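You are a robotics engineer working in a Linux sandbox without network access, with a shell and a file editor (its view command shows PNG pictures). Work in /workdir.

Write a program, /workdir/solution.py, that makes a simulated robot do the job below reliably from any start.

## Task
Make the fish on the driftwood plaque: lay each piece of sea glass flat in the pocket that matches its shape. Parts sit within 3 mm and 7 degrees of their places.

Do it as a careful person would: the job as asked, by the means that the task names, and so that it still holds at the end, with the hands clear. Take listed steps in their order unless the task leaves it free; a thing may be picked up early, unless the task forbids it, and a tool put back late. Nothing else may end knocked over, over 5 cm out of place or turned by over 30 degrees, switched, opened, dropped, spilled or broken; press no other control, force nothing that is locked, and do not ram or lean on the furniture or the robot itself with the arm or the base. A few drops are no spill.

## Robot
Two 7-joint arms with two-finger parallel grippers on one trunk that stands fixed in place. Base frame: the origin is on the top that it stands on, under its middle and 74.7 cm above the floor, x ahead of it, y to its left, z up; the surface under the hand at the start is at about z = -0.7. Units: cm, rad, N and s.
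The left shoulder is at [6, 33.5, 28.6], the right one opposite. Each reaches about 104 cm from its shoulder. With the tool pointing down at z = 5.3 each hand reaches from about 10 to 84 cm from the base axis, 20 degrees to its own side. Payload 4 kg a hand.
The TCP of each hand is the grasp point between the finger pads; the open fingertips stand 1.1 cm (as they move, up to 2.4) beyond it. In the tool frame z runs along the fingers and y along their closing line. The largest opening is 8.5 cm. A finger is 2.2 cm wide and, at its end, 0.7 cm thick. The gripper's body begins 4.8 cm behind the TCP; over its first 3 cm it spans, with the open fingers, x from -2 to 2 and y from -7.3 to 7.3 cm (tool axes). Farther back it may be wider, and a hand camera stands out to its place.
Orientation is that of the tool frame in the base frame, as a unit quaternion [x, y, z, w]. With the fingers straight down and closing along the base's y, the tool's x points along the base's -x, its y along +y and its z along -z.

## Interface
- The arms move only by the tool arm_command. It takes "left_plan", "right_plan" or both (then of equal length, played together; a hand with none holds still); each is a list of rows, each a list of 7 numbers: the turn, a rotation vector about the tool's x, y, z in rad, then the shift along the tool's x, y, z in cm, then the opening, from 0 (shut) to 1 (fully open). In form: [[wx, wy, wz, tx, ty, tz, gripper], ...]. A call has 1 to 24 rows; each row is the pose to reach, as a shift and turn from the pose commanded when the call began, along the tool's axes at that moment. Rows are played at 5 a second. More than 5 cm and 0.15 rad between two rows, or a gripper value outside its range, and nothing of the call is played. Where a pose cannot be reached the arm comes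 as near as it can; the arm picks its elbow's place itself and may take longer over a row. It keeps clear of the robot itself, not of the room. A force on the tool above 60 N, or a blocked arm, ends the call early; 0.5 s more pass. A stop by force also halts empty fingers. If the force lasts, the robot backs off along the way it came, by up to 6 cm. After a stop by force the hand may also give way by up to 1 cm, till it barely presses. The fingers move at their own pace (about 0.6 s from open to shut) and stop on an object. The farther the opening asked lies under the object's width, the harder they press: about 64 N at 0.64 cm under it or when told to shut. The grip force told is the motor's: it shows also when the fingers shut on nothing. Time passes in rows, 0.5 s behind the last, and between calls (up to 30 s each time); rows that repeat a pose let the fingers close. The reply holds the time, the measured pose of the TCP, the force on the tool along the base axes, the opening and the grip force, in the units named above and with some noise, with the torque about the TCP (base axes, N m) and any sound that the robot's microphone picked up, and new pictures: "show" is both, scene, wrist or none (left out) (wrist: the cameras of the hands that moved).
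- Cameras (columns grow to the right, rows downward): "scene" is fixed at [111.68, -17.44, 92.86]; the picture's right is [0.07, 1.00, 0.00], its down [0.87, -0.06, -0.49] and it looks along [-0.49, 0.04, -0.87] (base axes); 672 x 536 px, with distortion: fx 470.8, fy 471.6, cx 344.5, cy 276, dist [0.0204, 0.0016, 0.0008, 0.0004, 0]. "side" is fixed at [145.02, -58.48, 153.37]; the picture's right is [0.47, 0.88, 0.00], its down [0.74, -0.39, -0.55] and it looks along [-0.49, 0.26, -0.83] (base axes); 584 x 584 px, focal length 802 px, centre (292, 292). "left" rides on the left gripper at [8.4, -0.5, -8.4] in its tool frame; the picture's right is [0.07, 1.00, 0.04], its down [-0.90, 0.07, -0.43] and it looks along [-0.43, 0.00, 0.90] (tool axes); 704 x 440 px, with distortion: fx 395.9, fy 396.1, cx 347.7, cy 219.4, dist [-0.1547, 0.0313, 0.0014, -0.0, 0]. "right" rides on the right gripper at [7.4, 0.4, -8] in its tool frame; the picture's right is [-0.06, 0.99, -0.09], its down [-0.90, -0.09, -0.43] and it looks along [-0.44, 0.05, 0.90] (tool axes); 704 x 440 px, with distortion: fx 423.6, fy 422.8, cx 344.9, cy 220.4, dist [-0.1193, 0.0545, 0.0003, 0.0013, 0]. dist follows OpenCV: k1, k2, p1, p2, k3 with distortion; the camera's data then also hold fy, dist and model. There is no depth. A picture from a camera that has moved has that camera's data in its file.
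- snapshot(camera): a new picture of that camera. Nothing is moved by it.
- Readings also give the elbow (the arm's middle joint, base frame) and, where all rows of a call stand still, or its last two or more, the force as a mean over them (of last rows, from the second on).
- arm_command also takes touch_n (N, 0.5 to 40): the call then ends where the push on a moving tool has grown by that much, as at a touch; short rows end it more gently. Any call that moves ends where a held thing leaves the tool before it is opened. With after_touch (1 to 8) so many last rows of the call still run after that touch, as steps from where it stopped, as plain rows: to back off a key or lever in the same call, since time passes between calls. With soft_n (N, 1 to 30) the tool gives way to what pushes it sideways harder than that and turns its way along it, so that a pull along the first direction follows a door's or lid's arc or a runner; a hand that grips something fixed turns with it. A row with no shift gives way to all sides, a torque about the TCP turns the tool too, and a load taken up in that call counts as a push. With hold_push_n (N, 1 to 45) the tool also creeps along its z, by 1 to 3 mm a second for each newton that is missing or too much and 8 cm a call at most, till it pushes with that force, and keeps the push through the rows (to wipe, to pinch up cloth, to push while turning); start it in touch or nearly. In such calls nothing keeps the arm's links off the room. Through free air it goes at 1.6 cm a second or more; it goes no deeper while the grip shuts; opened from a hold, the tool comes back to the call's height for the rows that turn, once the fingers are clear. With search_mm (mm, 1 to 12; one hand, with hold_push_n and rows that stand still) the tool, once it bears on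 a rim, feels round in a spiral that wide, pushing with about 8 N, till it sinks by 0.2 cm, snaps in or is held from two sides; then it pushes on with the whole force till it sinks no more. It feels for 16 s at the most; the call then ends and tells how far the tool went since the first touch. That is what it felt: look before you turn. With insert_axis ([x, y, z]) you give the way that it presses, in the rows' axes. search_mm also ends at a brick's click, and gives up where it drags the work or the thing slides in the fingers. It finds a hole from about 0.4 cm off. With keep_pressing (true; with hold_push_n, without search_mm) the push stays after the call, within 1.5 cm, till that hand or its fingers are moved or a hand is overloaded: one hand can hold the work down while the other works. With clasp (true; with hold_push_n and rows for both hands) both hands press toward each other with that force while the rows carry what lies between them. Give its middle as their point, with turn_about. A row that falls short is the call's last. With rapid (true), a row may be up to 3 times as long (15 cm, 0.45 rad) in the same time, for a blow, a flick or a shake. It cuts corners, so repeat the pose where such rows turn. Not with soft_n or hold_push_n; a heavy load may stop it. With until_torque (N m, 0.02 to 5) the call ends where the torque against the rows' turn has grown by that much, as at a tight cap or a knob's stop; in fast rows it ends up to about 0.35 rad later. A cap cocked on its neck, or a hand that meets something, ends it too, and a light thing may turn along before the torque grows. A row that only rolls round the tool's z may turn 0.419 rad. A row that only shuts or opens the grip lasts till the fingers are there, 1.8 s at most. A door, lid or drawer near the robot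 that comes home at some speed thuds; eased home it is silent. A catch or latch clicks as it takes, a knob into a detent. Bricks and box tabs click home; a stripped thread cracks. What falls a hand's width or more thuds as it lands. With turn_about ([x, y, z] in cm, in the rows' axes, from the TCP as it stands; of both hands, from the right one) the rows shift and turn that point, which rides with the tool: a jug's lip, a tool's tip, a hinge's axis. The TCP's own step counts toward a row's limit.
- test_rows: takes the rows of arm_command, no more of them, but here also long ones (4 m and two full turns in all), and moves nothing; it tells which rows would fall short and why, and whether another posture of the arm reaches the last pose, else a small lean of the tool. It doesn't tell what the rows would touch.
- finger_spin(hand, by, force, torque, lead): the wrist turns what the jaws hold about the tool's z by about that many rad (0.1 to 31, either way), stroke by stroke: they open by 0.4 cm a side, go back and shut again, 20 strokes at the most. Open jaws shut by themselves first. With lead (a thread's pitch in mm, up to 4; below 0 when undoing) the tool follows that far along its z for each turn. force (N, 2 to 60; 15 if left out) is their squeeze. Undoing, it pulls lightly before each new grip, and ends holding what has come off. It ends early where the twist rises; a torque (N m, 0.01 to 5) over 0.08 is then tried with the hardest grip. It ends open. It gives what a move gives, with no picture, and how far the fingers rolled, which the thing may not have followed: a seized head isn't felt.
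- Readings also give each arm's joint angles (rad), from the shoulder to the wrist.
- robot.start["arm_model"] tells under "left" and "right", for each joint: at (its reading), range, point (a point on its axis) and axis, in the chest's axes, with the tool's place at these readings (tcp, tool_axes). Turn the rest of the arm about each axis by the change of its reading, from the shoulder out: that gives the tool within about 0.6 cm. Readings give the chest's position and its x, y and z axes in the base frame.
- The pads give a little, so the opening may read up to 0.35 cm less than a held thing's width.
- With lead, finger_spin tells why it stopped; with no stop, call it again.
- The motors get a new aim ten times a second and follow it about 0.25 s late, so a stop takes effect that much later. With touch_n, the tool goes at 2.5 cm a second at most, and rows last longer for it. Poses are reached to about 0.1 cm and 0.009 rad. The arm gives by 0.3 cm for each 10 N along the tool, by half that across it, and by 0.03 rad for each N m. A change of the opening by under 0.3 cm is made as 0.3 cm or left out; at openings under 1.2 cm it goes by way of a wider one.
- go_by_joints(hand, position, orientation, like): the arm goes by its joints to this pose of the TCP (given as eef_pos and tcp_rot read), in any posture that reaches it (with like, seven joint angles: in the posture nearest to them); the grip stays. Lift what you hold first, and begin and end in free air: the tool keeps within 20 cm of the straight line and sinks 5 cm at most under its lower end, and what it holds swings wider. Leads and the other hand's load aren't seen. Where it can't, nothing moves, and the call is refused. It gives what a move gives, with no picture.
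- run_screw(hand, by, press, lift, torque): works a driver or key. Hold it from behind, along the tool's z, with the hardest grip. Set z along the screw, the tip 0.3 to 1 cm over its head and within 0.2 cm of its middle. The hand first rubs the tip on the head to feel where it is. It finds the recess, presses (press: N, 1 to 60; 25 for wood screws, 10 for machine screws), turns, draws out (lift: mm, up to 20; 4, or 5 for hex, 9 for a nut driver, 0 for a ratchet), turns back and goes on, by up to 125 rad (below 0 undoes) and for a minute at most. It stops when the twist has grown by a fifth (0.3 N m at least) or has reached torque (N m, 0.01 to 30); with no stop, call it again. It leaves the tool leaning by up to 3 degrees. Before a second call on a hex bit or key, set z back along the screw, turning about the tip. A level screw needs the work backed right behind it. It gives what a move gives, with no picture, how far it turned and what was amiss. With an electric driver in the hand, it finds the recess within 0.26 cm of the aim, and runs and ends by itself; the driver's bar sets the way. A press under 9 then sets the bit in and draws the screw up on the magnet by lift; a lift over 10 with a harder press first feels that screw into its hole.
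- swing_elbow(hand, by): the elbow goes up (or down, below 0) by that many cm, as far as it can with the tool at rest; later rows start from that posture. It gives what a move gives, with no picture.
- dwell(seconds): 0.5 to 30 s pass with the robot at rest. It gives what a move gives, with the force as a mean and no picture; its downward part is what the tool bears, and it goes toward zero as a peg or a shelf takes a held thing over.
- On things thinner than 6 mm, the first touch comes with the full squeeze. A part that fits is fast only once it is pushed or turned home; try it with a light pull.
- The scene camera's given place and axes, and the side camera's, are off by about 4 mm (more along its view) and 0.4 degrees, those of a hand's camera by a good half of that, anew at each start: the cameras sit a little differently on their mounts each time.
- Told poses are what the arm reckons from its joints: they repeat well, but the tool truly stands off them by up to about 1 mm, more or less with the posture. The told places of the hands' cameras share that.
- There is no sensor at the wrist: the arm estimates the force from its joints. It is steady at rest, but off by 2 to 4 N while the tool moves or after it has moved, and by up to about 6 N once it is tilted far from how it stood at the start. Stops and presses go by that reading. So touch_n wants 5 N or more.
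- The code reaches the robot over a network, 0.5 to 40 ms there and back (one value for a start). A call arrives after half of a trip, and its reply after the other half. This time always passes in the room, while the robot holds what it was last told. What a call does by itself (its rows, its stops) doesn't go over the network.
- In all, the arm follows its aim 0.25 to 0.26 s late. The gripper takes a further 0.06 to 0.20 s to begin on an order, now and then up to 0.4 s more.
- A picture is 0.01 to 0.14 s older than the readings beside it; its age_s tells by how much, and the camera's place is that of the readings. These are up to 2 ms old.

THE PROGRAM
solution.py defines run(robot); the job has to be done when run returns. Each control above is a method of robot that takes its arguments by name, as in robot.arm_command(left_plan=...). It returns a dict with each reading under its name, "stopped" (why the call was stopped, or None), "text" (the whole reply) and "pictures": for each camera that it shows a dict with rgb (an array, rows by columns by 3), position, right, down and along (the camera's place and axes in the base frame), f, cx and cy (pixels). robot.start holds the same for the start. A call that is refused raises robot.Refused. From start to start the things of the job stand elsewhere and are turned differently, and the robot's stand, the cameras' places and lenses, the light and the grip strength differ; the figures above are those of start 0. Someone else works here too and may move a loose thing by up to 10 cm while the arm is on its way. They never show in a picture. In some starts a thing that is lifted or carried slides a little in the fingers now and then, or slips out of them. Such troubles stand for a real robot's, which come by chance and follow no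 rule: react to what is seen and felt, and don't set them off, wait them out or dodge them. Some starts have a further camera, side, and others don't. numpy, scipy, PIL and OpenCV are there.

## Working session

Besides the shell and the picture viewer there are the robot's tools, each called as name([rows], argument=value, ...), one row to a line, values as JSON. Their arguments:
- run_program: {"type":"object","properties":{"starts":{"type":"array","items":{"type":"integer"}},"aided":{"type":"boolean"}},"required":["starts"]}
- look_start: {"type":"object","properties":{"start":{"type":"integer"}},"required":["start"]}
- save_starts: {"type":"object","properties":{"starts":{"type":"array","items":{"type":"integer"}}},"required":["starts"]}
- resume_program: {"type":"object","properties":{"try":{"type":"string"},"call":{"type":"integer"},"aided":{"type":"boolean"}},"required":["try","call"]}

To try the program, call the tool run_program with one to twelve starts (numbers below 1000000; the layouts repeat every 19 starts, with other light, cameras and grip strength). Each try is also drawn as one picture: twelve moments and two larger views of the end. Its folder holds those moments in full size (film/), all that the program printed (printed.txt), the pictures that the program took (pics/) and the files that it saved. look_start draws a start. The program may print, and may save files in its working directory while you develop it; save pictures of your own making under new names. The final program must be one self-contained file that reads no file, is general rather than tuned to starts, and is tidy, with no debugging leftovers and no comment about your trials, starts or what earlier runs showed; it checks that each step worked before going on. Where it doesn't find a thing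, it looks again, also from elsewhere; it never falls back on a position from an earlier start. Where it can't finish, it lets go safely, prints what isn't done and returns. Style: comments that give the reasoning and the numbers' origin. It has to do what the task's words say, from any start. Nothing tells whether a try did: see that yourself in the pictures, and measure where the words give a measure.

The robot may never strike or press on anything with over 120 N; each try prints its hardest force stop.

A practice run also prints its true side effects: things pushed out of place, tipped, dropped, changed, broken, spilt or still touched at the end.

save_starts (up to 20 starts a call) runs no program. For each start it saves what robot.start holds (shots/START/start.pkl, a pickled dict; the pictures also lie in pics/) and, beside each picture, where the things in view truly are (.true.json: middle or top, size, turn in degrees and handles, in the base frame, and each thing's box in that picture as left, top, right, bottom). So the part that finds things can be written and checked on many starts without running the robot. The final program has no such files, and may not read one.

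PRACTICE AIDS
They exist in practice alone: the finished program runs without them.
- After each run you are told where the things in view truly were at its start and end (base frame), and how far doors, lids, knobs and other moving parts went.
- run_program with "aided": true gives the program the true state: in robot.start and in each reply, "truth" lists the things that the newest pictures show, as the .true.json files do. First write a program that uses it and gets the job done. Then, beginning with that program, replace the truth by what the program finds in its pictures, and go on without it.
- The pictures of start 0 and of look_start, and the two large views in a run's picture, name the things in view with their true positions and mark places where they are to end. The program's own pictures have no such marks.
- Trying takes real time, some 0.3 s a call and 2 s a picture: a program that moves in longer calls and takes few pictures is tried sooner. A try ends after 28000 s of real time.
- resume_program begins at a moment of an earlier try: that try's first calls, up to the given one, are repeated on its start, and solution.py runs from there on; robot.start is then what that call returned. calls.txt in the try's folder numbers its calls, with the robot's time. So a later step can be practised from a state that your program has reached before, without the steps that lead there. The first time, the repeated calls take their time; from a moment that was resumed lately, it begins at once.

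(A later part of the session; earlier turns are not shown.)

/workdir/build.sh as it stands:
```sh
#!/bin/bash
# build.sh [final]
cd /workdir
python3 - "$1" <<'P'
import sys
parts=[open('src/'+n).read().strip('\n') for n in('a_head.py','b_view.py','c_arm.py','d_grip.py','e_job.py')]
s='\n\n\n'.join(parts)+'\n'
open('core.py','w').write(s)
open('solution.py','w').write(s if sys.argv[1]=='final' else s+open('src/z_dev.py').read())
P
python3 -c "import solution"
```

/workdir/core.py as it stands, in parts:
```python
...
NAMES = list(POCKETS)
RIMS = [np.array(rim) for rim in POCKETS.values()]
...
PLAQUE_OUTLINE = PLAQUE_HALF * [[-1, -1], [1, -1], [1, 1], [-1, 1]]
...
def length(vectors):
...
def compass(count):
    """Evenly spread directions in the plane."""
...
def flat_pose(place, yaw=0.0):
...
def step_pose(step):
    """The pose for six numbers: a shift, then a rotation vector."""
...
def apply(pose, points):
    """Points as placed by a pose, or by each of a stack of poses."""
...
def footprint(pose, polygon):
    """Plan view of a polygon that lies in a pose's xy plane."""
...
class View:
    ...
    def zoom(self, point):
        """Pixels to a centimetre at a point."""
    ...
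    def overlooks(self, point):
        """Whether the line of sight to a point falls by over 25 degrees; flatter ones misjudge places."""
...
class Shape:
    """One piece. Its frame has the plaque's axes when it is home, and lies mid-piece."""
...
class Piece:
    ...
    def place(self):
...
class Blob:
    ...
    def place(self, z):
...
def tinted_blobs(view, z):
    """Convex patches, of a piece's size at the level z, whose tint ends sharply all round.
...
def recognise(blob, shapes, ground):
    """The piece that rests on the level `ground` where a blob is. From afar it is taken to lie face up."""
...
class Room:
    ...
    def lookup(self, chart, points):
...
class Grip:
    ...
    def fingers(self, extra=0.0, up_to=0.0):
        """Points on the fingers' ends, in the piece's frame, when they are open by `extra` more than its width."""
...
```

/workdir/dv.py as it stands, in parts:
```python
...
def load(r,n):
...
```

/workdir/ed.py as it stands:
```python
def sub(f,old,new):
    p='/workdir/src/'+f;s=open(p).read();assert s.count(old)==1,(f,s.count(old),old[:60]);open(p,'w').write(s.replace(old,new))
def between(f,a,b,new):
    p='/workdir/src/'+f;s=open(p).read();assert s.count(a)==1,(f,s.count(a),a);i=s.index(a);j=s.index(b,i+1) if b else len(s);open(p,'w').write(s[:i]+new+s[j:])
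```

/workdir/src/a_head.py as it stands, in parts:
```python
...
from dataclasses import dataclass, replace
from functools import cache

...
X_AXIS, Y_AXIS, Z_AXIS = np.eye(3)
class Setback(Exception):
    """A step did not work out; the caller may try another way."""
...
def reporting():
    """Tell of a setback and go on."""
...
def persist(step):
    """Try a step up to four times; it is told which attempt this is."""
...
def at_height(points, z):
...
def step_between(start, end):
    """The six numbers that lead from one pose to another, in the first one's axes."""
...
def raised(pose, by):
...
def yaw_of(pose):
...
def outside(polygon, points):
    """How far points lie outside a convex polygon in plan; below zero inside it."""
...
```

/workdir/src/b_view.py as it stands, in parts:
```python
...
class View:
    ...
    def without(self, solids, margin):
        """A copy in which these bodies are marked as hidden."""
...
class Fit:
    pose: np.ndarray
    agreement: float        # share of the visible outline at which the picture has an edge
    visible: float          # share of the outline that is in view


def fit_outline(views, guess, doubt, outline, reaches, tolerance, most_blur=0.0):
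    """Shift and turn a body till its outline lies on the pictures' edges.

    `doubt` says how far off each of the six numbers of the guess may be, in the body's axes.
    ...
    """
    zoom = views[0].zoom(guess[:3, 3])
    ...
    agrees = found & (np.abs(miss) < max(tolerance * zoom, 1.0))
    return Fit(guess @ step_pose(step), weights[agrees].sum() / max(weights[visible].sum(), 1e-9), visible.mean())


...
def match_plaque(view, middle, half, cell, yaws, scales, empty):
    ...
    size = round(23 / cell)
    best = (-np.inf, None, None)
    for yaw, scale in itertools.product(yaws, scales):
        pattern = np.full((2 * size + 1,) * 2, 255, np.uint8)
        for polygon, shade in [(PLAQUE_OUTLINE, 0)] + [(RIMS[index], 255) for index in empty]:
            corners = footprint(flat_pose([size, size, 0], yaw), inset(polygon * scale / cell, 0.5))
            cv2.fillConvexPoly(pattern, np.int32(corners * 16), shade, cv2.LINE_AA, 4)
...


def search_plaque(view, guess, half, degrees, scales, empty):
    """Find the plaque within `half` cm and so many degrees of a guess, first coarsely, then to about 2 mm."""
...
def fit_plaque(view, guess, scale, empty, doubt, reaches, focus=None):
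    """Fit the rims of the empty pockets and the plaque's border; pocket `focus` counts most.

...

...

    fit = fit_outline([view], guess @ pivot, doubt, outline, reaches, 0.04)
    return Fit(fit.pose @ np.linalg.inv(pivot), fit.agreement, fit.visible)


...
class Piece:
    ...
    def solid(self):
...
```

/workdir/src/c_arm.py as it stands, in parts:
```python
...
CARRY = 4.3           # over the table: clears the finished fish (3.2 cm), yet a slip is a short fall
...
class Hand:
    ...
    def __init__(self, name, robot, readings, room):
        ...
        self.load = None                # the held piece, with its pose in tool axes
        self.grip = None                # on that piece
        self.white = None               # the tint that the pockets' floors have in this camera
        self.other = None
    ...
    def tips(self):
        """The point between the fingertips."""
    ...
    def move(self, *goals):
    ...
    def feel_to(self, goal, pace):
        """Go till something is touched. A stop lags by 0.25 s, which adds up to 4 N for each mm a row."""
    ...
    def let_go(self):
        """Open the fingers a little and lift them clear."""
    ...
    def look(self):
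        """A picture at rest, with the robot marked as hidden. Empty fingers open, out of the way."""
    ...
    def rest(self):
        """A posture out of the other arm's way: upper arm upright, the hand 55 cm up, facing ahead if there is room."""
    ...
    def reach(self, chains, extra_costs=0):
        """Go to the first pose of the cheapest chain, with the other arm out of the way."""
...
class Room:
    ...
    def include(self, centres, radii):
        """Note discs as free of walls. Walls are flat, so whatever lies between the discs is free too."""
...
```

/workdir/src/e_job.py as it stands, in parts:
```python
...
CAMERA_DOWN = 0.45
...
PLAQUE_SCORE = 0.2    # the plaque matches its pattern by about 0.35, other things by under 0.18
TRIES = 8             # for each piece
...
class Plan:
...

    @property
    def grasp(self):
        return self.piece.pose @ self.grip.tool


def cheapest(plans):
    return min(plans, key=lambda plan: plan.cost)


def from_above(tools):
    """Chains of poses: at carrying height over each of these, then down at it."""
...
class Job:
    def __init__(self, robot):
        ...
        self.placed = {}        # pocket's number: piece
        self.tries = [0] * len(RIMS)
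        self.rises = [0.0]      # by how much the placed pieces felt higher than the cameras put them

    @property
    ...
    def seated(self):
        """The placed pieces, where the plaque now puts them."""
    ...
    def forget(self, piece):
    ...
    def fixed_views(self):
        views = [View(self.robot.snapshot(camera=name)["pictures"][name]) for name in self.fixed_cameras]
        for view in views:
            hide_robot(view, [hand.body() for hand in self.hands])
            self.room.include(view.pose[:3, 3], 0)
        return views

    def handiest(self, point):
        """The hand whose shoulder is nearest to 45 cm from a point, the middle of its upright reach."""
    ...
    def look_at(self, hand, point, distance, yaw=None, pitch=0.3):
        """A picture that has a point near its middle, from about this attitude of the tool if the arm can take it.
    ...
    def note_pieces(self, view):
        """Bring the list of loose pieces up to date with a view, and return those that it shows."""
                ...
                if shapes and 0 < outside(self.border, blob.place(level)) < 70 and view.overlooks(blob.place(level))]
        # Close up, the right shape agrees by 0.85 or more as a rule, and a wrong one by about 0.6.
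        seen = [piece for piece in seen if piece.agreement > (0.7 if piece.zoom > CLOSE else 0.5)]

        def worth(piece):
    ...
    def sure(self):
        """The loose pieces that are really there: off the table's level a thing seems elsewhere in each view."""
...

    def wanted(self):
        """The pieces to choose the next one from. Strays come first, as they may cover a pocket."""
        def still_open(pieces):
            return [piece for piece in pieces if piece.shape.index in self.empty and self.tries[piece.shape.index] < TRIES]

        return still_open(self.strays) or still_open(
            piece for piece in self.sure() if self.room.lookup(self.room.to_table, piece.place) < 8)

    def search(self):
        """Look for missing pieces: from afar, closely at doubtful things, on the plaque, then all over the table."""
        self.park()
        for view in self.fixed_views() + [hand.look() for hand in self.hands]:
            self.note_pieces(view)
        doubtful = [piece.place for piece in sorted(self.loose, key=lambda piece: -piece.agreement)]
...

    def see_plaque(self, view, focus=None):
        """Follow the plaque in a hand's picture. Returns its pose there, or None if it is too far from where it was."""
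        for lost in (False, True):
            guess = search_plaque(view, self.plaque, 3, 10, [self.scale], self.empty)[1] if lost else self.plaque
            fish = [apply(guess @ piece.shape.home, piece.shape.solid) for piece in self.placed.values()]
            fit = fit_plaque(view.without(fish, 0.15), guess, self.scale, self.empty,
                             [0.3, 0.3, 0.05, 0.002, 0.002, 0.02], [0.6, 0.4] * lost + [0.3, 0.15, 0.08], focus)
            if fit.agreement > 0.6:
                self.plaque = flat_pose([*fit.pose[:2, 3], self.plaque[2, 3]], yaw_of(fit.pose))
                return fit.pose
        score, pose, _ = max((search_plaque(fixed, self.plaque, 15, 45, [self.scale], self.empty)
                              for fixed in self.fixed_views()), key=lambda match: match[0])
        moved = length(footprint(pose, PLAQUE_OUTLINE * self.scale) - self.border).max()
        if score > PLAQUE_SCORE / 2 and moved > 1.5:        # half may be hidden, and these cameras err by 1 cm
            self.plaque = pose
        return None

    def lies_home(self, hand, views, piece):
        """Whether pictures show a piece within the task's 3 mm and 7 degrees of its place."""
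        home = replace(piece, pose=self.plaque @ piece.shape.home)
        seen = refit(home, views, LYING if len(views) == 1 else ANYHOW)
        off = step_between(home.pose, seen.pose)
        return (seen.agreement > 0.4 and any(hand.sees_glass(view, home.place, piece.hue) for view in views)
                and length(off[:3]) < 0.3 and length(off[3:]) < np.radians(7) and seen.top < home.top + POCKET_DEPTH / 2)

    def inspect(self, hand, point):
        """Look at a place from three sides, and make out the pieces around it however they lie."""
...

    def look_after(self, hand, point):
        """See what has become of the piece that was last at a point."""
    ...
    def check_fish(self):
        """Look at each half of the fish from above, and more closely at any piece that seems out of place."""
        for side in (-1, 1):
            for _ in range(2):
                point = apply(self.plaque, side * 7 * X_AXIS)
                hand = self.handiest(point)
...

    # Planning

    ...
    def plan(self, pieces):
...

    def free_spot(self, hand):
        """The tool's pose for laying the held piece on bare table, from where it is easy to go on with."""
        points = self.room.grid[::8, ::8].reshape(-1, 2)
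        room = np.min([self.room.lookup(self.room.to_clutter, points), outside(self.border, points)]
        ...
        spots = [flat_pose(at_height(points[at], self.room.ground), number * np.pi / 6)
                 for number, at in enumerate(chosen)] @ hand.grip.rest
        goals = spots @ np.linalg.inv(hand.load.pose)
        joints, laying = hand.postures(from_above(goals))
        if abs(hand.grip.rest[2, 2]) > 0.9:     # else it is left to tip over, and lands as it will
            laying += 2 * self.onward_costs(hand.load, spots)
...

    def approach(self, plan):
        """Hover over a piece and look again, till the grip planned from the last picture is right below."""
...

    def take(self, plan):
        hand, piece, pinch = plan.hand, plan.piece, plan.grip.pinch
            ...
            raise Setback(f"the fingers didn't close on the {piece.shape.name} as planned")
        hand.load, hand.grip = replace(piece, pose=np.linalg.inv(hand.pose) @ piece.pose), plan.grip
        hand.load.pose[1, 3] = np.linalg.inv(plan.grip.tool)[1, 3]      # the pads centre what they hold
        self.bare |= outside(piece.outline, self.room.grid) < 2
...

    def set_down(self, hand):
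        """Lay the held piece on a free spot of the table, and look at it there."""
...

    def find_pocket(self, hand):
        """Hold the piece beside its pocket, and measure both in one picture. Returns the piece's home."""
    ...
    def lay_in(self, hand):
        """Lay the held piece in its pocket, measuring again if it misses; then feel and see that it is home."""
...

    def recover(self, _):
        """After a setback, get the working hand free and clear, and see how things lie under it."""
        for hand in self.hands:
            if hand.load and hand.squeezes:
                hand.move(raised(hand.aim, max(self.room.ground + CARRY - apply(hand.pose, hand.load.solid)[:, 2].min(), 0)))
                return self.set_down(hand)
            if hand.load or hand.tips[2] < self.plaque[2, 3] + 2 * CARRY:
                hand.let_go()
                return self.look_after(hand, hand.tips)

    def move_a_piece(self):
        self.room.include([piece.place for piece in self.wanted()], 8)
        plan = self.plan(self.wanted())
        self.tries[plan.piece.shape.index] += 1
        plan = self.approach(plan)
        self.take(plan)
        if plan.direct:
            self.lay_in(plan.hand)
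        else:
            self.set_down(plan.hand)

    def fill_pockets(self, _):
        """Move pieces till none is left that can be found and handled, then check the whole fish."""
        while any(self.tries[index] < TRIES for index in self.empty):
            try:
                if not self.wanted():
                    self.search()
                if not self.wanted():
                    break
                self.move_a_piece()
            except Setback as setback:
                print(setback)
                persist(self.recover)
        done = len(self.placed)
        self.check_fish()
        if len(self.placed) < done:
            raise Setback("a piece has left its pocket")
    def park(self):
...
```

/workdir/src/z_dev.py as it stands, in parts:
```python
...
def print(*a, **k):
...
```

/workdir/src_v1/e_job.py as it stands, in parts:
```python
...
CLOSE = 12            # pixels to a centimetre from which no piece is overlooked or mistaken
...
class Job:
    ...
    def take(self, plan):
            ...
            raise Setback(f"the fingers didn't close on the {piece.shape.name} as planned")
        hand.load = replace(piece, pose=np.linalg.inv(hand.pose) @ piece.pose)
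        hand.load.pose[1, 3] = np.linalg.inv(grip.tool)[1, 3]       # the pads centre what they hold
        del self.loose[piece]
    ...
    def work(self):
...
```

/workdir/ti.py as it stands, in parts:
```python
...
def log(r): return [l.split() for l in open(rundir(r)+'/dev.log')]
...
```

```bash
cd /workdir && python3 rep.py 13 | sed 's/look_after<[a-z_<]*//g' | cut -c1-520
```

```text
== runs/013_start21
   (32.14 -4.10 1.40 -87.9) scale 1.0519 [0.035 0.046 0.054 0.052 0.047 0.045]
  77 #4 l c2.0 !78.9 the fingers didn't close on the tail root as planned !104.8  [57.11 10.67 1.396] st
 114 #4 l c1.9 h.93/+6 p.97 h.94/+0 Z-7 T-9 home.96/4
 143 #9 l c2.4 h.83/-3 !146.9 SHIFT 5.8 0.28 p.03 p.09 p.23 p.95 h.80/-9 Z-3 T-9 home.80/9
 175 #1 l c6.3 h.69/+33 !178.8 the front slice has shifted in the fingers
 199 #1 l c7.0 h.78/+7 p.96 h.81/+3 Z-4 T-7 home.95/3
 234 #3 l c10.8 h.95/+8 p.92 h.84/-20 !245.1 the rear slice has shifted in the fingers
 264 #3 l c1.5 h.81/+1 p.94 h.64/+0 Z-5 T-8 home.96/8
 291 #5 l c11.0 h.83/+11 p.93 h.93/-2 Z-10 T-12 home.97/4
 331 #7 r c4.8 h.96/-3 !334.4 SHIFT 5.1 0.26 p.11 p.12 p.54 p.00 h.85/+2 Z-3 T-3 home.80/4
 364 #0 r c5.3 h.88/+4 p.92 h.96/-26 !372.6 the head has shifted in the fingers
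 392 #0 r c2.0 h.87/+2 p.94 h.97/+10 Z-5 T-3 home.98/3
 421 #6 r c13.9 h.86/-1 p.97 h.92/+2 Z-10 T-7 home.98/2
 458 #2 r RELAY lean -0.45 c51.0
 487 #2 l c3.4 h.96/+4 p.88 h.94/+2 Z-3 T-8 home.99/8
 515 #8 l RELAY lean -0.60 c53.0
 542 #8 r c6.9 h.92/-3 !546.7 SHIFT 8.1 0.31 p.10 p.38 p.25 p.98 h.88/-3 Z+12 T+6 home.98/8 !570.3 SHIFT 6.4 0.26 p.04 p.16 p.22 p.63 c.13/57 p.47 p.46 p.52 p.70 c.16/65 !601.4 #9 (30.83 7.16 1.35 -69.3) tilt 23 agree 0.33 t0.3 c.08/45 !601.4 #9 (31.12 -0.58 2.00 157.7) tilt 52 agree 0.54 t0.3 c.11/58 !601.4 #9 (30.99 2.55 1.79 -0.5) tilt 82 agree 0.52 t0.3 c.07/36 !601.4 #9 (37.58 8.54 1.69 -87.6) tilt 1 agree 0.84 t0.3 c.16/65 !601.4 #9 (26.34 -1.09 1.78 33.9) tilt 7 agree 0.52 t0.2 c.15/84 !601.4 check_fish<fill
== runs/013_start22
   (36.65 -4.88 1.76 -99.1) scale 1.0664 [0.062 0.053 0.042 0.045 0.028 0.054]
  70 #0 r c1.4 h.74/+1 p.91 h.81/-2 Z-7 T+3 home.96/6
  98 #6 r c4.7 h.83/-0 !101.8 SHIFT 8.4 -0.03 p.03 p.10 p.87 h.91/+0 Z-4 T+7 home.98/13
 134 #4 r c4.0 h.92/+2 p.98 h.95/+8 Z-3 T+7 home.95/5
 162 #9 r c8.4 h.89/+2 p.93 h.84/+7 Z-2 T+9 home.72/7
 198 #1 r c4.4 h.88/+7 p.92 h.96/-10 Z+20 T+7 home.89/10
 235 #5 l c4.1 h.78/-3 !239.0 SHIFT 8.7 0.36 p.10 p.11 p.95 h.84/-3 Z+3 T+3 home.96/3
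 267 #8 l c9.6 h.99/+4 p.95 h.93/+6 Z+0 T+1 home.94/2
 302 #2 l c12.8 h.95/+0 p.94 h.96/-32 !318.8 the middle slice has shifted in the fingers
 337 #2 l c3.0 h.94/+0 p.97 h.97/+0 Z+1 T+7 home.96/4
 375 #3 r c14.1 h.88/+4 p.97 h.82/+8 Z-2 T+6 home.81/6
 410 #7 r c21.5 h.89/+2 !413.8 SHIFT 6.9 0.03 p.06 p.30 p.36 p.92 h.84/+2 Z-5 T+6 home.76/4 !438.0 SHIFT 7.4 -0.02 p.18 p.70 c.05/5 p.64 c.15/35 !468.1 #0 (38.53 6.53 2.09 -99.2) tilt 5 agree 0.74 t0.3 c.15/35 !468.1 #0 (37.25 -1.75 2.16 165.0) tilt 90 agree 0.43 t0.3 c.16/54 !468.1 #0 (31.33 -1.02 1.76 80.3) tilt 82 agree 0.40 t0.3 c.17/48 !468.1 #0 (36.34 -4.62 2.74 15.8) tilt 104 agree 0.52 t0.3 c.12/53 !468.1 #0 (37.77 2.13 2.12 -35.3) tilt 79 agree 0.49 t0.3 c.06/54 !468.1 #0 (42.87 -4.60 2.23 97.9) tilt 81 ag
 515 #0 r RELAY lean 0.00 c51.0
 535 #0 r c1.9 !538.4 the head slipped out of the fingers
 548 #0 r c8.0 h.79/+4 p.85 h.84/-4 Z-4 T+6 home.81/5 p.99 c.85/9 c.96/4 c.85/3 c.90/4 c.92/4 c.89/3 p.00 c.93/13 c.91/2 c.86/10 c.99/2 !580.0 The fish is complete.
== runs/013_start23
   (29.52 -12.68 1.69 -92.4) scale 0.9445 [0.037 0.035 0.075 0.089 0.062 0.06 ]
  69 #7 r c2.1 h.98/-2 p.96 h.82/+4 Z+3 T+5 home.89/12
  97 #2 r c3.1 h.95/-0 !101.4 SHIFT 8.5 -0.22 p.05 p.09 p.70 h.96/-0 Z-5 T-1 home.98/4
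 133 #3 r c8.0 h.97/+1 p.97 h.89/-4 Z+0 T+3 home.85/7
 170 #1 r c14.4 h.95/+3 p.97 h.85/-0 Z+2 T+3 home.86/10
 202 #0 r c21.0 h.96/+9 p.88 h.97/-4 Z+2 T+3 home.96/7
 247 #6 r c37.5 h.93/-2 !250.5 SHIFT 6.5 -0.02 p.08 p.98 h.95/-4 Z+4 T+2 home.94/3
 286 #4 r RELAY lean 0.30 c52.0
 311 #4 r c7.7 h.91/-1 p.92 h.86/-2 Z+6 T+10 home.92/6
 344 #9 r RELAY lean 0.60 c56.5
 376 #9 l c9.4 h.94/+1 p.99 h.90/+0 Z+2 T+2 home.77/8 !418.0 the belly fin is not where it was seen !442.4 #8 (39.26 17.08 -0.14 113.8) tilt 101 agree 0.37 t0.5 c.00/0 !442.4  [39.155 16.411 1.692] 
 464 #5 r c7.0 h.88/+8 p.95 h.92/-2 Z-3 T+1 home.88/2
 498 #8 r RELAY lean 0.90 c69.1
 524 #8 r c3.5 h.94/+3 !527.3 SHIFT 7.7 -0.06 p.03 p.40 p.11 p.97 h.84/+2 Z-5 T-6 home.86/12 !546.9 SHIFT 6.0 -0.12 p.05 p.71 c.19/24 p.59 p.92 c.78/10 !572.2 check_fish<fill_pockets<persist [ 35.918 -11.694 1.881] strays [] empt c.92/9 c.81/11 c.96/7 c.90/12 c.00/10 p.89 c.90/13 !602.0 check_fish<fill_pockets<persist [25.62 -9.714 1.881] strays [] empty [ p.98 c.79/2 c.93/8 c.00/8 c.99/6 !610.0 The fish is complete.
== runs/013_start34
   (26.37 5.98 1.20 -76.6) scale 0.9789 [0.044 0.027 0.048 0.044 0.036 0.027]
  71 #6 l c2.3 h.86/+1 p.90 h.95/-7 Z-1 T-12 home.95/2
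  98 #3 l c2.6 h.85/+2 !101.5 SHIFT 8.6 0.23 !101.5 the left hand can't get there
 124 #5 l c8.9 h.86/+21 !128.6 the upper tail fin has shifted in the fingers
 148 #5 l c10.4 h.77/+1 p.08 p.07 p.35 p.96 h.80/-1 Z-3 T-12 home.85/10
 185 #3 l c3.3 h.92/+10 p.86 h.66/-1 Z+1 T-12 home.83/13
 214 #1 l c6.4 h.84/+3 p.91 h.90/-8 Z+2 T-9 home.95/3
 245 #7 l c10.0 h.88/+2 p.88 h.91/+2 Z+2 T-8 home.97/8
 281 #0 l c24.5 h.66/+3 !285.0 SHIFT 5.7 0.34 !285.0 the left hand can't get there
 312 #0 r c30.7 h.93/+5 p.08 p.05 p.15 p.82 h.97/-1 Z-1 T-11 home.99/2
 350 #4 r c39.7 h.82/+10 p.83 h.91/-2 Z-3 T-11 home.92/8
 391 #8 r RELAY lean -0.60 c59.9
 420 #8 l c6.5 h.84/+7 p.87 h.73/+5 Z+5 T-6 home.95/7
 461 #2 r RELAY lean -0.45 c52.5
 492 #2 l c8.4 h.93/-3 p.76 h.92/-2 Z+3 T-9 home.91/7
 542 #9 r c52.5 h.97/+13 !546.7 SHIFT 8.2 -0.22 p.22 p.29 p.09 p.99 h.88/+8 Z-12 T-12 home.82/4 !570.4 SHIFT 4.9 -0.18 p.10 p.84 c.82/43 p.97 c.94/16 !603.1 check_fish<fill_pockets<persist [24.639 11.937 1.397] strays [] empty  c.95/13 c.97/3 c.92/5 c.99/13 c.66/12 p.00 c.93/8 c.00/2 c.75/5 c.80/4 !610.5 The fish is complete.
```

```bash
cd /workdir && python3 ev.py 13:21 60 116 all | cut -c1-230 | grep -v "fit_plaque"
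```

```text
  61.2   . go_ l travel<park<calibrate<survey<persist [44.61, 11.07, 34.82] F [1.1, -1.1, -0.3] gap 8.51 0.1 dq 0.04
  64.0   . go_ l travel<park<calibrate<survey<persist [39.11, 32.89, 55.94] F [1.8, -1.2, -1.0] gap 8.51 0.1 dq 0.14
  65.0   . arm l look<calibrate<survey<persist [39.15, 32.86, 55.9] F [1.6, -1.0, -0.5] gap 8.51 0.1 q3 0.14
  65.0 VIEW 9 calibrate<survey<persist
  65.0 mounts [ 0.165  0.213  0.248  0.003 -0.001  0.006] [-0.085 -0.108  0.436 -0.    -0.006  0.002] (32.14 -4.10 1.40 -87.9) scale 1.0519 [0.035 0.046 0.054 0.052 0.047 0.045]
  65.0 VIEW 10 survey<persist
  65.0 seen v10 t0.5 #8(12.87 24.42 -0.01 -149.8):0.96 #6(29.52 33.10 -0.01 123.6):0.99 #7(24.83 22.21 -0.01 17.3):1.00 #3(24.55 -36.18 -0.01 145.6):1.00 #0(43.03 -29.57 -0.01 -97.
  65.0 seen v9 t0.5 #8(13.01 24.19 -0.01 -149.0):1.00 #2(14.71 2.26 -0.01 178.8):1.00 #9(38.07 30.81 -0.01 -70.3):0.56 #4(57.64 10.44 -0.01 -77.2):1.00 #9(46.22 2.11 -0.01 -79.4):1
  65.0 seen v5 t0.6 #0(43.49 -29.91 -0.01 -95.8):1.00 #3(24.88 -36.42 -0.01 146.1):0.98 #5(14.44 -18.93 -0.01 56.0):1.00 #2(14.92 2.53 -0.01 178.9):1.00 #1(50.34 -11.97 -0.01 -20.5
  65.0 seen v6 t0.3 #5(14.29 -19.05 -0.01 55.3):1.00 #2(14.86 2.51 -0.01 178.6):0.96 #4(57.67 10.64 -0.01 -77.3):0.98 #9(46.31 2.34 -0.01 -79.9):1.00
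  65.0 seen v2 t0.3 #2(14.86 2.49 -0.01 178.7):0.97 #9(46.24 2.42 -0.01 -78.7):0.91
  65.0 seen v8 t0.2 #9(46.25 2.35 -0.01 -78.5):0.97
  65.0 seen v7 t0.5 #1(50.19 -12.12 -0.01 -20.7):0.93 #9(46.23 2.33 -0.01 -78.5):0.96 #2(14.82 2.46 -0.01 178.7):0.83
  65.0 seen v4 t0.2
  65.0 seen v3 t0.2
  65.0 loose #9(38,31):0.56*0 #8(13,24):1.00*2 #6(30,33):0.99*3 #7(25,22):1.00*3 #3(25,-36):0.98*2 #0(43,-30):1.00*2 #4(58,11):0.98*3 #5(14,-19):1.00*3 #2(15,2):0.83*3 #1(50,-12):0
  65.0 PLAN #4 left cost 5.0 w 3.65 gripcost 0.0 lean 0.00 t0.5 grasp (57.27 10.68 2.26 -95.8)
  73.1   . go_ l travel<reach<approach<move_a_piece<fill_pockets<pe [57.23, 10.64, 6.5] F [0.3, -3.0, -0.3] gap 8.51 0.0 dq 0.01
  74.0   . arm l look<approach<move_a_piece<fill_pockets<persist [57.25, 10.67, 6.52] F [0.2, -2.9, -0.2] gap 8.51 0.0 q3 -0.01
  74.0 VIEW 11 approach<move_a_piece<fill_pockets<persist
  74.0 seen v11 t0.2 #4(57.60 10.68 -0.01 -77.1):1.00
  74.0 PLAN #4 left cost 2.0 w 3.65 gripcost 0.0 lean 0.00 t0.1 grasp (57.19 10.72 2.26 -95.5)
  75.5   . arm l move<take<move_a_piece<fill_pockets<persist [57.18, 10.75, 4.26] F [2.9, -0.5, -0.2] gap 4.72 0.1 q3 -0.02
  77.4   . arm l feel_to<take<move_a_piece<fill_pockets<persist [57.22, 10.74, 2.23] F [1.3, -3.0, -1.5] gap 4.72 0.1 q3 0.01
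  77.4 FEEL take<move_a_piece<fill_pockets<persist False rest [ 0.026  0.023 -0.029]
  78.9   . arm l set_gap<take<move_a_piece<fill_pockets<persist [57.23, 10.74, 2.26] F [1.4, -3.2, -1.5] gap 3.23 0.0 q3 0.01
  78.9 PRINT the fingers didn't close on the tail root as planned
  80.2   . arm l set_gap<let_go<recover<persist<fill_pockets<persis [57.23, 10.74, 2.26] F [1.4, -3.2, -1.6] gap 3.65 0.0 q3 0.01
  81.6   . arm l move<let_go<recover<persist<fill_pockets<persist [57.11, 10.67, 6.53] F [1.8, -2.3, -0.6] gap 3.65 0.1 q3 0.00
  82.9   . arm l look<look_after<recover<persist<fill_pockets<persi [57.2, 10.75, 6.56] F [1.4, -2.1, -0.8] gap 8.51 0.1 q3 0.00
  82.9 VIEW 12 look_after<recover<persist<fill_pockets<persi NEW sea g[52.0, 7.8, 0.0] y-76 t0
  82.9 seen v12 t0.2 #4(51.87 8.01 -0.01 -76.6):0.97
  87.1   . go_ l travel<reach<look_at<inspect<look_after<recover<pe [56.31, 11.59, 14.81] F [2.5, -1.7, -0.2] gap 8.51 0.0 dq 0.05
  88.0   . arm l look<look_at<inspect<look_after<recover<persist<fi [56.31, 11.6, 14.79] F [2.4, -1.6, -0.2] gap 8.51 0.1 q3 -0.05
  88.0 VIEW 13 look_at<inspect<look_after<recover<persist<fi
  94.1   . go_ l travel<reach<look_at<inspect<look_after<recover<pe [56.37, 9.68, 14.81] F [1.3, -1.7, -0.5] gap 8.51 0.1 dq 0.02
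  95.0   . arm l look<look_at<inspect<look_after<recover<persist<fi [56.38, 9.68, 14.81] F [1.4, -1.9, -0.5] gap 8.51 0.1 q3 0.02
  95.0 VIEW 14 look_at<inspect<look_after<recover<persist<fi
  95.0 route 1 t1.2
 103.9   . go_ l travel<reach<look_at<inspect<look_after<recover<pe [58.29, 10.88, 14.81] F [1.1, -1.1, -1.8] gap 8.51 0.1 dq 0.04
 104.8   . arm l look<look_at<inspect<look_after<recover<persist<fi [58.3, 10.89, 14.82] F [1.1, -1.2, -1.7] gap 8.51 0.1 q3 0.04
 104.8 VIEW 15 look_at<inspect<look_after<recover<persist<fi
 104.8 seen v13 t0.2 #4(51.86 8.02 -0.01 -76.4):1.00
 104.8 seen v14 t0.3 #4(51.92 7.96 -0.01 -76.5):0.98 #9(46.20 2.36 -0.01 -78.3):0.99
 104.8 seen v15 t0.2 #4(51.93 7.95 -0.01 -76.4):0.90
 104.8 INSPECTED look_after<recover<persist<fill_pockets<persist [57.11  10.67   1.396] strays [] empty [0, 1, 2, 3, 4, 5, 6, 7, 8, 9]
 104.8 loose #9(38,31):0.56*0 #8(13,24):1.00*2 #6(30,33):0.99*3 #7(25,22):1.00*3 #3(25,-36):0.98*2 #0(43,-30):1.00*2 #5(14,-19):1.00*3 #2(15,2):0.83*3 #1(50,-12):0.93*3 #9(46,2):0.
 104.8 PLAN #4 left cost 4.7 w 4.02 gripcost 0.0 lean 0.00 t0.5 grasp (52.07 7.61 2.21 21.9)
 109.8   . go_ l travel<reach<approach<move_a_piece<fill_pockets<pe [52.02, 7.64, 6.49] F [2.1, -1.4, 0.4] gap 8.51 0.0 dq 0.01
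 110.7   . arm l look<approach<move_a_piece<fill_pockets<persist [52.05, 7.64, 6.52] F [2.1, -1.4, 0.3] gap 8.51 0.0 q3 0.00
 110.7 VIEW 16 approach<move_a_piece<fill_pockets<persist
 110.7 seen v16 t0.4 #9(46.20 2.29 -0.01 -79.3):1.00 #4(51.90 7.90 -0.01 -76.5):1.00
 110.7 PLAN #4 left cost 1.9 w 4.02 gripcost 0.0 lean 0.00 t0.1 grasp (52.04 7.55 2.21 21.8)
 112.3   . arm l move<take<move_a_piece<fill_pockets<persist [52.08, 7.59, 4.22] F [2.8, -1.4, 0.1] gap 5.12 0.0 q3 0.00
 114.2   . arm l feel_to<take<move_a_piece<fill_pockets<persist [51.98, 7.58, 2.13] F [2.2, 0.5, -0.2] gap 5.12 0.0 q3 0.01
 114.2 FEEL take<move_a_piece<fill_pockets<persist False rest [ 0.043  0.047 -0.081]
 116.0   . arm l set_gap<take<move_a_piece<fill_pockets<persist [52.03, 7.6, 2.22] F [2.7, -0.9, 0.7] gap 4.08 20.1 q3 -0.00
```

```bash
cd /workdir && python3 - <<'P'
from ed import *
sub('b_view.py','''    agreement: float        # share of the visible outline at which the picture has an edge
''','''    agreement: float        # share of the visible outline at which the picture has an edge
    weakest: float          # the same for the sides that agree least: a slide along the others shows only there
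''')
sub('b_view.py','''    return Fit(guess @ step_pose(step), weights[agrees].sum() / max(weights[visible].sum(), 1e-9), visible.mean())
''','''    weights = weights * np.vstack([np.ones(len(ways)), (compass(12) @ ways.T) ** 2])
    shares = weights @ agrees / np.maximum(weights @ visible, 1e-9)
    return Fit(guess @ step_pose(step), shares[0], shares.min(), visible.mean())
''')
sub('b_view.py','''    return Fit(fit.pose @ np.linalg.inv(pivot), fit.agreement, fit.visible)
''','''    return replace(fit, pose=fit.pose @ np.linalg.inv(pivot))
''')
sub('b_view.py','''        for polygon, shade in [(PLAQUE_OUTLINE, 0)] + [(RIMS[index], 255) for index in empty]:
''','''        for polygon, shade in zip([PLAQUE_OUTLINE] + RIMS, shades):
''')
sub('b_view.py','''    best = (-np.inf, None, None)
''','''    shades = [0] + [255 if index in empty else 110 for index in range(len(RIMS))]     # glass dims a pocket
    best = (-np.inf, None, None)
''')
P
./build.sh; cat > tq.py <<'P'
from ti import *
rng=np.random.default_rng(0);N=[];F=[];S=[]
def fit_from(v,d,g,reaches):
    empty=[i for i in range(10) if i not in[p.shape.index for p in d['placed']]]
    fish=[apply(g@p.shape.home,p.shape.solid) for p in d['placed']]
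    return fit_plaque(v.without(fish,.15),g,d['scale'],empty,[.3,.3,.05,.002,.002,.02],reaches,d['load'].shape.index if d['load'] else None),empty
err=lambda a,b:length(footprint(a,PLAQUE_OUTLINE*.6)-footprint(b,PLAQUE_OUTLINE*.6)).max()
for r in ['11:11','11:15','11:17','11:18','12:12','12:13','12:14','12:20'][int(sys.argv[1])::2]:
    for w in log(r):
        if len(w)>3 and w[1]=='VIEW' and w[3].startswith(('find_pocket','look_at<check')):
            v,d=load(r,int(w[2]))
            if d['load']:v=v.without([apply(d['tool'],d['load'].solid)],.3)
            f,empty=fit_from(v,d,d['plaque'],[.3,.15,.08]);N.append((f.agreement,f.weakest,len(empty)))
            if f.weakest<.65:print(r,w[2:4],N[-1])
            if len(empty)>3 and rng.random()<.7:continue
            for sh in([.7,0],[1.5,0],[-4,0],[0,.8],[0,-3]):
                g=fit_from(v,d,d['plaque']@flat_pose([*sh,0]),[.3,.15,.08])[0]
                if err(g.pose,f.pose)>.15:F.append((g.agreement,g.weakest,len(empty)))
            a=rng.uniform(0,7);g=d['plaque']@flat_pose([*rng.uniform(1,10)*np.array([np.cos(a),np.sin(a)]),0],rng.uniform(-.4,.4));t=time.time()
            sc,g,_=search_plaque(v,g,12,40,[d['scale']],empty);h=fit_from(v,d,g,[.6,.4,.3,.15,.08])[0];S.append((len(empty),sc,err(g,f.pose),h.weakest,err(h.pose,f.pose),time.time()-t))
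print('normal',np.percentile(N,[0,5,50],0).T,'false',np.percentile(F,[50,95,99,100],0).T,sep='\n');print(np.array(sorted(S)).round(2))
P
export OMP_NUM_THREADS=1; (python3 tq.py 0 > /tmp/a0 & python3 tq.py 1 > /tmp/a1; wait); paste /tmp/a0 /tmp/a1
```

```text
normal	11:18 ['56', 'find_pocket<lay_in<move_a_piece<fill_pockets<persi'] (np.float64(0.8207282913165266), np.float64(0.6212988654955858), 2)
[[0.824 0.86  0.935]	11:18 ['64', 'look_at<check_fish<fill_pockets<persist'] (np.float64(0.8), np.float64(0.6488364566801812), 0)
 [0.748 0.8   0.902]	12:13 ['89', 'look_at<check_fish<fill_pockets<persist'] (np.float64(0.8556701030927835), np.float64(0.6075124959599407), 0)
 [0.    0.    4.   ]]	normal
false	[[0.8   0.823 0.948]
[[0.308 0.641 0.751 0.758]	 [0.608 0.663 0.913]
 [0.101 0.39  0.475 0.528]	 [0.    0.    5.   ]]
 [2.    8.    9.    9.   ]]	false
[[0.   0.16 0.22 0.96 0.   0.06]	[[ 0.293  0.704  0.735  0.798]
 [0.   0.16 0.63 0.84 0.   0.06]	 [ 0.099  0.342  0.544  0.558]
 [0.   0.19 0.16 0.88 0.   0.06]	 [ 2.     9.    10.    10.   ]]
 [0.   0.2  0.25 0.96 0.   0.06]	[[ 0.    0.14  0.04  1.    0.    0.06]
 [0.   0.22 0.12 0.86 0.   0.06]	 [ 0.    0.15  0.15  0.96  0.    0.06]
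 [0.   0.24 0.08 1.   0.   0.06]	 [ 0.    0.15  2.05  0.22  1.47  0.06]
 [0.   0.26 0.2  0.81 0.01 0.06]	 [ 0.    0.21  0.29  0.92  0.    0.06]
 [0.   0.27 0.31 0.82 0.   0.06]	 [ 0.    0.24  0.55  0.64  0.01  0.06]
 [1.   0.11 1.16 0.95 0.02 0.06]	 [ 0.    0.24  0.16  1.    0.    0.06]
 [1.   0.16 0.39 0.95 0.   0.06]	 [ 0.    0.28  0.16  1.    0.    0.06]
 [1.   0.17 0.16 0.75 0.   0.06]	 [ 0.    0.32  0.33  0.95  0.    0.06]
 [1.   0.22 0.1  0.94 0.   0.06]	 [ 1.    0.1   0.94  0.83  0.    0.06]
 [2.   0.09 0.1  0.95 0.   0.06]	 [ 1.    0.11  0.39  0.96  0.    0.06]
 [2.   0.09 1.1  0.87 0.01 0.06]	 [ 1.    0.11  0.14  0.99  0.    0.06]
 [2.   0.15 0.38 0.91 0.   0.06]	 [ 1.    0.21  0.3   0.89  0.    0.06]
 [2.   0.19 0.15 0.98 0.   0.06]	 [ 2.    0.09  5.91  0.07  6.03  0.06]
 [3.   0.12 0.23 0.85 0.   0.06]	 [ 2.    0.13  0.28  0.62  0.    0.06]
 [3.   0.14 0.05 0.93 0.   0.06]	 [ 2.    0.16  0.32  0.78  0.    0.06]
 [3.   0.16 0.25 0.87 0.   0.06]	 [ 2.    0.18  0.27  0.78  0.    0.06]
 [3.   0.18 0.41 0.89 0.   0.06]	 [ 3.    0.15  0.31  0.96  0.    0.06]
 [4.   0.15 0.54 0.88 0.   0.07]	 [ 3.    0.16  0.49  0.92  0.01  0.07]
 [4.   0.15 0.16 0.89 0.   0.06]	 [ 3.    0.16  0.17  0.86  0.    0.07]
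 [4.   0.15 0.3  0.89 0.   0.07]	 [ 3.    0.16  0.05  0.84  0.    0.06]
 [4.   0.16 0.43 0.91 0.   0.07]	 [ 4.    0.14  0.34  0.95  0.    0.07]
 [4.   0.21 0.24 0.93 0.   0.07]	 [ 4.    0.2   0.14  0.94  0.    0.07]
 [5.   0.13 0.33 0.91 0.   0.07]	 [ 5.    0.14  0.2   0.98  0.    0.07]
 [5.   0.13 0.23 0.98 0.   0.07]	 [ 5.    0.18  0.09  0.95  0.    0.06]
 [6.   0.14 0.5  0.92 0.   0.07]	 [ 6.    0.08  0.5   0.71  0.    0.07]
 [6.   0.17 0.5  0.94 0.   0.07]	 [ 6.    0.18  0.17  0.95  0.    0.07]
 [7.   0.14 0.79 0.92 0.   0.07]	 [ 6.    0.2   0.39  0.85  0.    0.07]
 [8.   0.17 0.52 0.82 0.   0.07]	 [ 7.    0.14  0.03  0.87  0.    0.07]
 [9.   0.16 0.19 0.9  0.   0.07]]	 [ 8.    0.16  0.6   0.94  0.    0.07]
	 [ 9.    0.16  0.14  0.94  0.    0.07]
	 [10.    0.11  0.4   0.8   0.    0.07]]
```

```bash
cd /workdir && python3 - <<'P'
from ed import *
between('e_job.py','    def see_plaque(','    def lies_home(','''    def see_plaque(self, view, focus=None):
        """Follow the plaque in a hand's picture. Returns its pose there, or None if it takes another picture."""
        def search(some_view):
            return search_plaque(some_view, self.plaque, 12, 40, [self.scale], self.empty)

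        def fit_from(guess, reaches):
            fish = [apply(guess @ piece.shape.home, piece.shape.solid) for piece in self.placed.values()]
            return fit_plaque(view.without(fish, 0.15), guess, self.scale, self.empty,
                              [0.3, 0.3, 0.05, 0.002, 0.002, 0.02], reaches + [0.3, 0.15, 0.08], focus)

        def moved(pose):
            return length(footprint(pose, PLAQUE_OUTLINE * self.scale) - border).max() > 1.5

        # A true fit agrees by 0.6 or more on all sides, one that has slid along the border by under 0.45.
        border, fit = self.border, fit_from(self.plaque, [])
        if fit.weakest < 0.7:
            fit = max(fit, fit_from(search(view)[1], [0.6, 0.4]), key=lambda fit: fit.weakest)
        if fit.weakest > 0.45:
            self.plaque = flat_pose([*fit.pose[:2, 3], self.plaque[2, 3]], yaw_of(fit.pose))
            return None if moved(fit.pose) else fit.pose
        score, pose, _ = max(map(search, self.fixed_views()), key=lambda match: match[0])
        if score > PLAQUE_SCORE / 2 and moved(pose):        # the arm may hide half of it
            self.plaque = pose
        return None

''')
sub('e_job.py','''        for view in views:
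            if outside(self.border, point) > 0 or self.see_plaque(view) is not None:
                break
        for piece in self.seated():
''','''        if outside(self.border, point) < 0 and all(self.see_plaque(view) is None for view in views):
            raise Setback("the plaque can't be made out")
        for piece in self.seated():
''')
between('e_job.py','    def look_after(','    # Planning','''    def look_after(self, hand, shape):
        """See what has become of the piece that was last between a hand's fingers."""
        point = at_height(hand.tips[:2], self.plaque[2, 3])
        if not any(piece.shape is shape and piece.agreement > 0.85 for piece in self.note_pieces(hand.look())):
            self.inspect(self.handiest(point), point)

    def check_half(self, side, attempt):
        """Look at one half of the fish from above, and more closely at any piece that seems out of place."""
        point = apply(self.plaque, side * 7 * X_AXIS)
        hand = self.handiest(point)
        view = self.look_at(hand, point, 26 + 4 * attempt, pitch=CAMERA_DOWN)
        if self.see_plaque(view) is None:
            raise Setback("the plaque is not where it was")
        for piece in self.seated():
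            if piece.shape.home[0, 3] * side > 0 and not self.lies_home(hand, [view], piece):
                self.inspect(hand, piece.place)

''')
sub('e_job.py','''        self.check_fish()
''','''        for side in (-1, 1):
            persist(partial(self.check_half, side))
''')
sub('a_head.py','from functools import cache','from functools import cache, partial')
# the plan in work replaces hand.grip
sub('c_arm.py','''        self.grip = None                # on that piece
''','')
sub('e_job.py','''        self.tries = [0] * len(RIMS)
''','''        self.tries = [0] * len(RIMS)
        self.work = None        # the plan that is being carried out
''')
between('e_job.py','    def free_spot(','        points = self.room.grid','''    def free_spot(self, hand, grip):
        """The tool's pose for laying the held piece on bare table, from where it is easy to go on with."""
''')
sub('e_job.py','enumerate(chosen)] @ hand.grip.rest','enumerate(chosen)] @ grip.rest')
sub('e_job.py','if abs(hand.grip.rest[2, 2]) > 0.9:     #','if abs(grip.rest[2, 2]) > 0.9:      #')
between('e_job.py','    def approach(','    def take(','''    def approach(self):
        """Hover over the piece and look again, till the grip planned from the last picture is right below."""
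        for _ in range(4):
            hand, expected = self.work.hand, self.work.piece
            hand.reach(from_above(self.work.grasp))
            if expected in self.strays:         # just seen from three sides, which one picture can't better
                return
            seen = self.note_pieces(hand.look())
            seen = [piece for piece in seen if piece.shape is expected.shape or length(piece.place - expected.place) < 3]
            if not seen:
                self.work.grip.cost += 5        # so that a second look is from another side
                self.forget(expected)
                raise Setback(f"the {expected.shape.name} is not where it was seen")
            self.work = self.plan([min(seen, key=lambda piece: length(piece.place - expected.place))])
            off = step_between(hand.pose, raised(self.work.grasp, CARRY))
            if self.work.hand is hand and length(off[:3]) < 2.5 and length(off[3:]) < 0.3:
                return
        raise Setback(f"the {expected.shape.name} looks different in each picture")

''')
sub('e_job.py','''hand.load, hand.grip = replace(piece, pose=np.linalg.inv(hand.pose) @ piece.pose), plan.grip
''','''hand.load = replace(piece, pose=np.linalg.inv(hand.pose) @ piece.pose)
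''')
between('e_job.py','    def set_down(','    def find_pocket(','''    def set_down(self, plan):
        """Lay the held piece on a free spot of the table, and look at it there."""
        goal = self.free_spot(plan.hand, plan.grip)
        plan.hand.reach(from_above(goal))
        plan.hand.feel_to(raised(goal, -0.4), 0.25)
        plan.hand.let_go()
        self.look_after(plan.hand, plan.piece.shape)

''')
between('e_job.py','    def recover(','    def fill_pockets(','''    def recover(self, _):
        """After a setback, get the working hand free and clear, and see how things lie under it."""
        hand = self.work.hand
        if hand.load and hand.squeezes:
            lowest = apply(hand.pose, hand.load.solid)[:, 2].min()
            hand.move(raised(hand.aim, max(self.room.ground + CARRY - lowest, 0)))
            self.set_down(self.work)
        elif hand.load or hand.tips[2] < self.plaque[2, 3] + 2 * CARRY:
            hand.let_go()
            self.look_after(hand, self.work.piece.shape)

    def move_a_piece(self):
        self.room.include([piece.place for piece in self.wanted()], 8)
        self.work = self.plan(self.wanted())
        self.tries[self.work.piece.shape.index] += 1
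        try:
            self.approach()
            self.take(self.work)
            if self.work.direct:
                self.lay_in(self.work.hand)
            else:
                self.set_down(self.work)
        except Setback as setback:
            print(setback)
            persist(self.recover)

''')
between('e_job.py','    def fill_pockets(','        done = len(','''    def fill_pockets(self, _):
        """Move pieces till none is left that can be found and handled, then check the whole fish."""
        while any(self.tries[index] < TRIES for index in self.empty):
            if not self.wanted():
                self.search()
            if not self.wanted():
                break
            with reporting():
                self.move_a_piece()
            if any(hand.load for hand in self.hands):       # it couldn't even be laid down again
                return
''')
P
./build.sh; sed -n '/def fill_pockets/,$p' src/e_job.py
```

```text
    def fill_pockets(self, _):
        """Move pieces till none is left that can be found and handled, then check the whole fish."""
        while any(self.tries[index] < TRIES for index in self.empty):
            if not self.wanted():
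                self.search()
            if not self.wanted():
                break
            with reporting():
                self.move_a_piece()
            if any(hand.load for hand in self.hands):       # it couldn't even be laid down again
                return
        done = len(self.placed)
        for side in (-1, 1):
            persist(partial(self.check_half, side))
        if len(self.placed) < done:
            raise Setback("a piece has left its pocket")

    def park(self):
        for hand in sorted(self.hands, key=lambda hand: hand.parked):
            hand.park()

    def finish(self):
        """Lower whatever is still held onto what lies below it, draw the hands back, and tell what isn't done."""
        for hand in self.hands:
            with reporting():
                if hand.load and hand.squeezes:
                    hand.feel_to(raised(hand.aim, self.room.ground - hand.tips[2]), 0.25)
            with reporting():
                if hand.load:
                    hand.let_go()
                hand.park()
        if self.empty:
            print("Not done; not in its pocket:", ", ".join(NAMES[index] for index in self.empty))
        else:
            print("The fish is complete.")


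def run(robot):
    job = Job(robot)
    with reporting():
        persist(job.survey)
        persist(job.fill_pockets)
    job.finish()
```

```bash
cd /workdir && python3 - <<'P'
from ed import *
between('e_job.py','    def recover(','    def move_a_piece(','''    def recover(self, attempt):
        """After a setback, get the working hand free and clear, and see how things lie under it."""
        hand = self.work.hand
        if hand.load and hand.squeezes:
            height = apply(hand.pose, hand.load.solid)[:, 2].min() - self.room.ground
            if attempt < 2:
                hand.move(raised(hand.aim, max(CARRY - height, 0)))
                self.set_down(self.work)
                return
            hand.feel_to(raised(hand.aim, -height), 0.25)       # no free spot is in reach, so onto what is below
        if hand.load or hand.tips[2] < self.plaque[2, 3] + 2 * CARRY:
            hand.let_go()
            self.look_after(hand, self.work.piece.shape)

''')
sub('e_job.py','''            if any(hand.load for hand in self.hands):       # it couldn't even be laid down again
                return
''','')
between('e_job.py','    def park(self):',None,'''    def park(self):
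        for hand in sorted(self.hands, key=lambda hand: hand.parked):
            with reporting():
                hand.park()


def run(robot):
    job = Job(robot)
    with reporting():
        persist(job.survey)
        persist(job.fill_pockets)
    job.park()
    if job.empty:
        print("Not done; not in its pocket:", ", ".join(NAMES[index] for index in job.empty))
    else:
        print("The fish is complete.")
''')
between('e_job.py','    def wanted(','    def search(self)','''    def wanted(self):
        """The pieces to choose the next one from: the best match for each empty pocket.

        Strays come first, as they may cover a pocket.
        """
        def best_matches(pieces):
            best = {piece.shape.index: piece for piece in sorted(pieces, key=lambda piece: piece.agreement)}
            return [best[index] for index in self.empty if index in best and self.tries[index] < TRIES]

        on_table = [piece for piece in self.sure() if self.room.lookup(self.room.to_table, piece.place) < 8]
        return best_matches(self.strays) or best_matches(on_table)

''')
P
./build.sh; cat > tf.py <<'P'
# close-up agreement of things that are not glass, and of glass
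from ti import *
F=[];T=[];W=[]
for r in ['11:11','11:15','11:17','11:18','12:12','12:13','12:14','12:20','13:21','13:22','13:23','13:34','9:0','9:5','9:7','9:8','9:9','9:10'][int(sys.argv[1])::2]:
    S=None
    for w in log(r):
        if len(w)>3 and w[1]=='VIEW' and int(w[2])>12 and not w[3].startswith(('find_pocket','search','see_pl')):
            v,d=load(r,int(w[2]))
            if d['load']:continue
            S=S or [Shape(i,d['scale']) for i in range(10)];level=d['ground']+.7;border=footprint(d['plaque'],PLAQUE_OUTLINE*d['scale'])
            for b in tinted_blobs(v,level):
                pl=b.place(level)
                if not(0<outside(border,pl)<70 and v.overlooks(pl) and v.zoom(pl)>CLOSE):continue
                t=min(d['truth'] or [dict(name='none',centre=[999]*3)],key=lambda t:length(pl-t['centre']));glass='sea glass' in t['name'] and length(pl-t['centre'])<2.5
                if glass and not w[3].startswith(('approach','look_after')):continue
                p=recognise(b,S,d['ground'])
                if glass:T.append(p.agreement) if length(pl[:2]-d['tool'][:2,3])<4 else 0
                else:F.append((round(p.agreement,2),r,w[2],t['name'][:12],round(length(pl-t['centre'])),p.shape.index,round(p.pose[2,2])))
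print('true',len(T),np.sort(T)[:12]);print('false',len(F));[print(*f) for f in sorted(F)[::-1][:14]]
P
export OMP_NUM_THREADS=1; (python3 tf.py 0 > /tmp/a0 & python3 tf.py 1 > /tmp/a1; wait); cat /tmp/a0 /tmp/a1
```

```text
true 148 [0.717 0.793 0.823 0.841 0.847 0.849 0.858 0.866 0.872 0.875 0.879 0.885]
false 17
0.64 13:23 56 pottery shar 1 8 0
0.6 13:23 55 pottery shar 1 5 0
0.5 12:12 85 pottery shar 1 8 0
0.48 13:23 69 pottery shar 1 6 0
0.46 9:7 51 pottery shar 1 9 0
0.46 13:23 53 pottery shar 1 6 0
0.45 9:0 54 sea glass pi 29 9 -1
0.43 9:0 54 sea glass pi 25 9 0
0.43 13:23 54 pottery shar 1 9 0
0.42 9:7 54 pottery shar 1 9 0
0.38 9:0 41 pottery shar 1 9 0
0.25 12:14 94 pottery shar 1 9 0
0.21 13:23 52 pottery shar 1 9 0
0.21 12:14 43 pottery shar 1 9 -1
true 152 [0.803 0.833 0.854 0.861 0.87  0.874 0.876 0.878 0.881 0.886 0.887 0.894]
false 6
0.51 11:18 32 pottery shar 1 9 0
0.48 13:22 62 sea glass pi 3 6 0
0.47 11:18 33 pottery shar 1 5 0
0.44 11:18 31 pottery shar 1 8 0
0.32 13:34 39 plant saucer 4 2 0
0.18 12:20 19 pottery shar 1 9 0
```

```bash
cd /workdir && python3 - <<'P'
from ed import *
sub('e_job.py','''        # Close up, the right shape agrees by 0.85 or more as a rule, and a wrong one by about 0.6.
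        seen = [piece for piece in seen if piece.agreement > (0.7 if piece.zoom > CLOSE else 0.5)]
''','''        seen = [piece for piece in seen if piece.believable]
''')
sub('b_view.py','''    @property
    def top(self):
        return self.solid[:, 2].max()
''','''    @property
    def top(self):
        return self.solid[:, 2].max()

    @property
    def believable(self):
        """Close up, glass agrees by 0.8 or more as a rule; a pottery shard matches a piece on edge by up to 0.65."""
        return self.agreement > (0.5 if self.zoom < CLOSE else 0.65 if abs(self.pose[2, 2]) > 0.9 else 0.8)
''')
P
./build.sh
```

```text
(no output)
```

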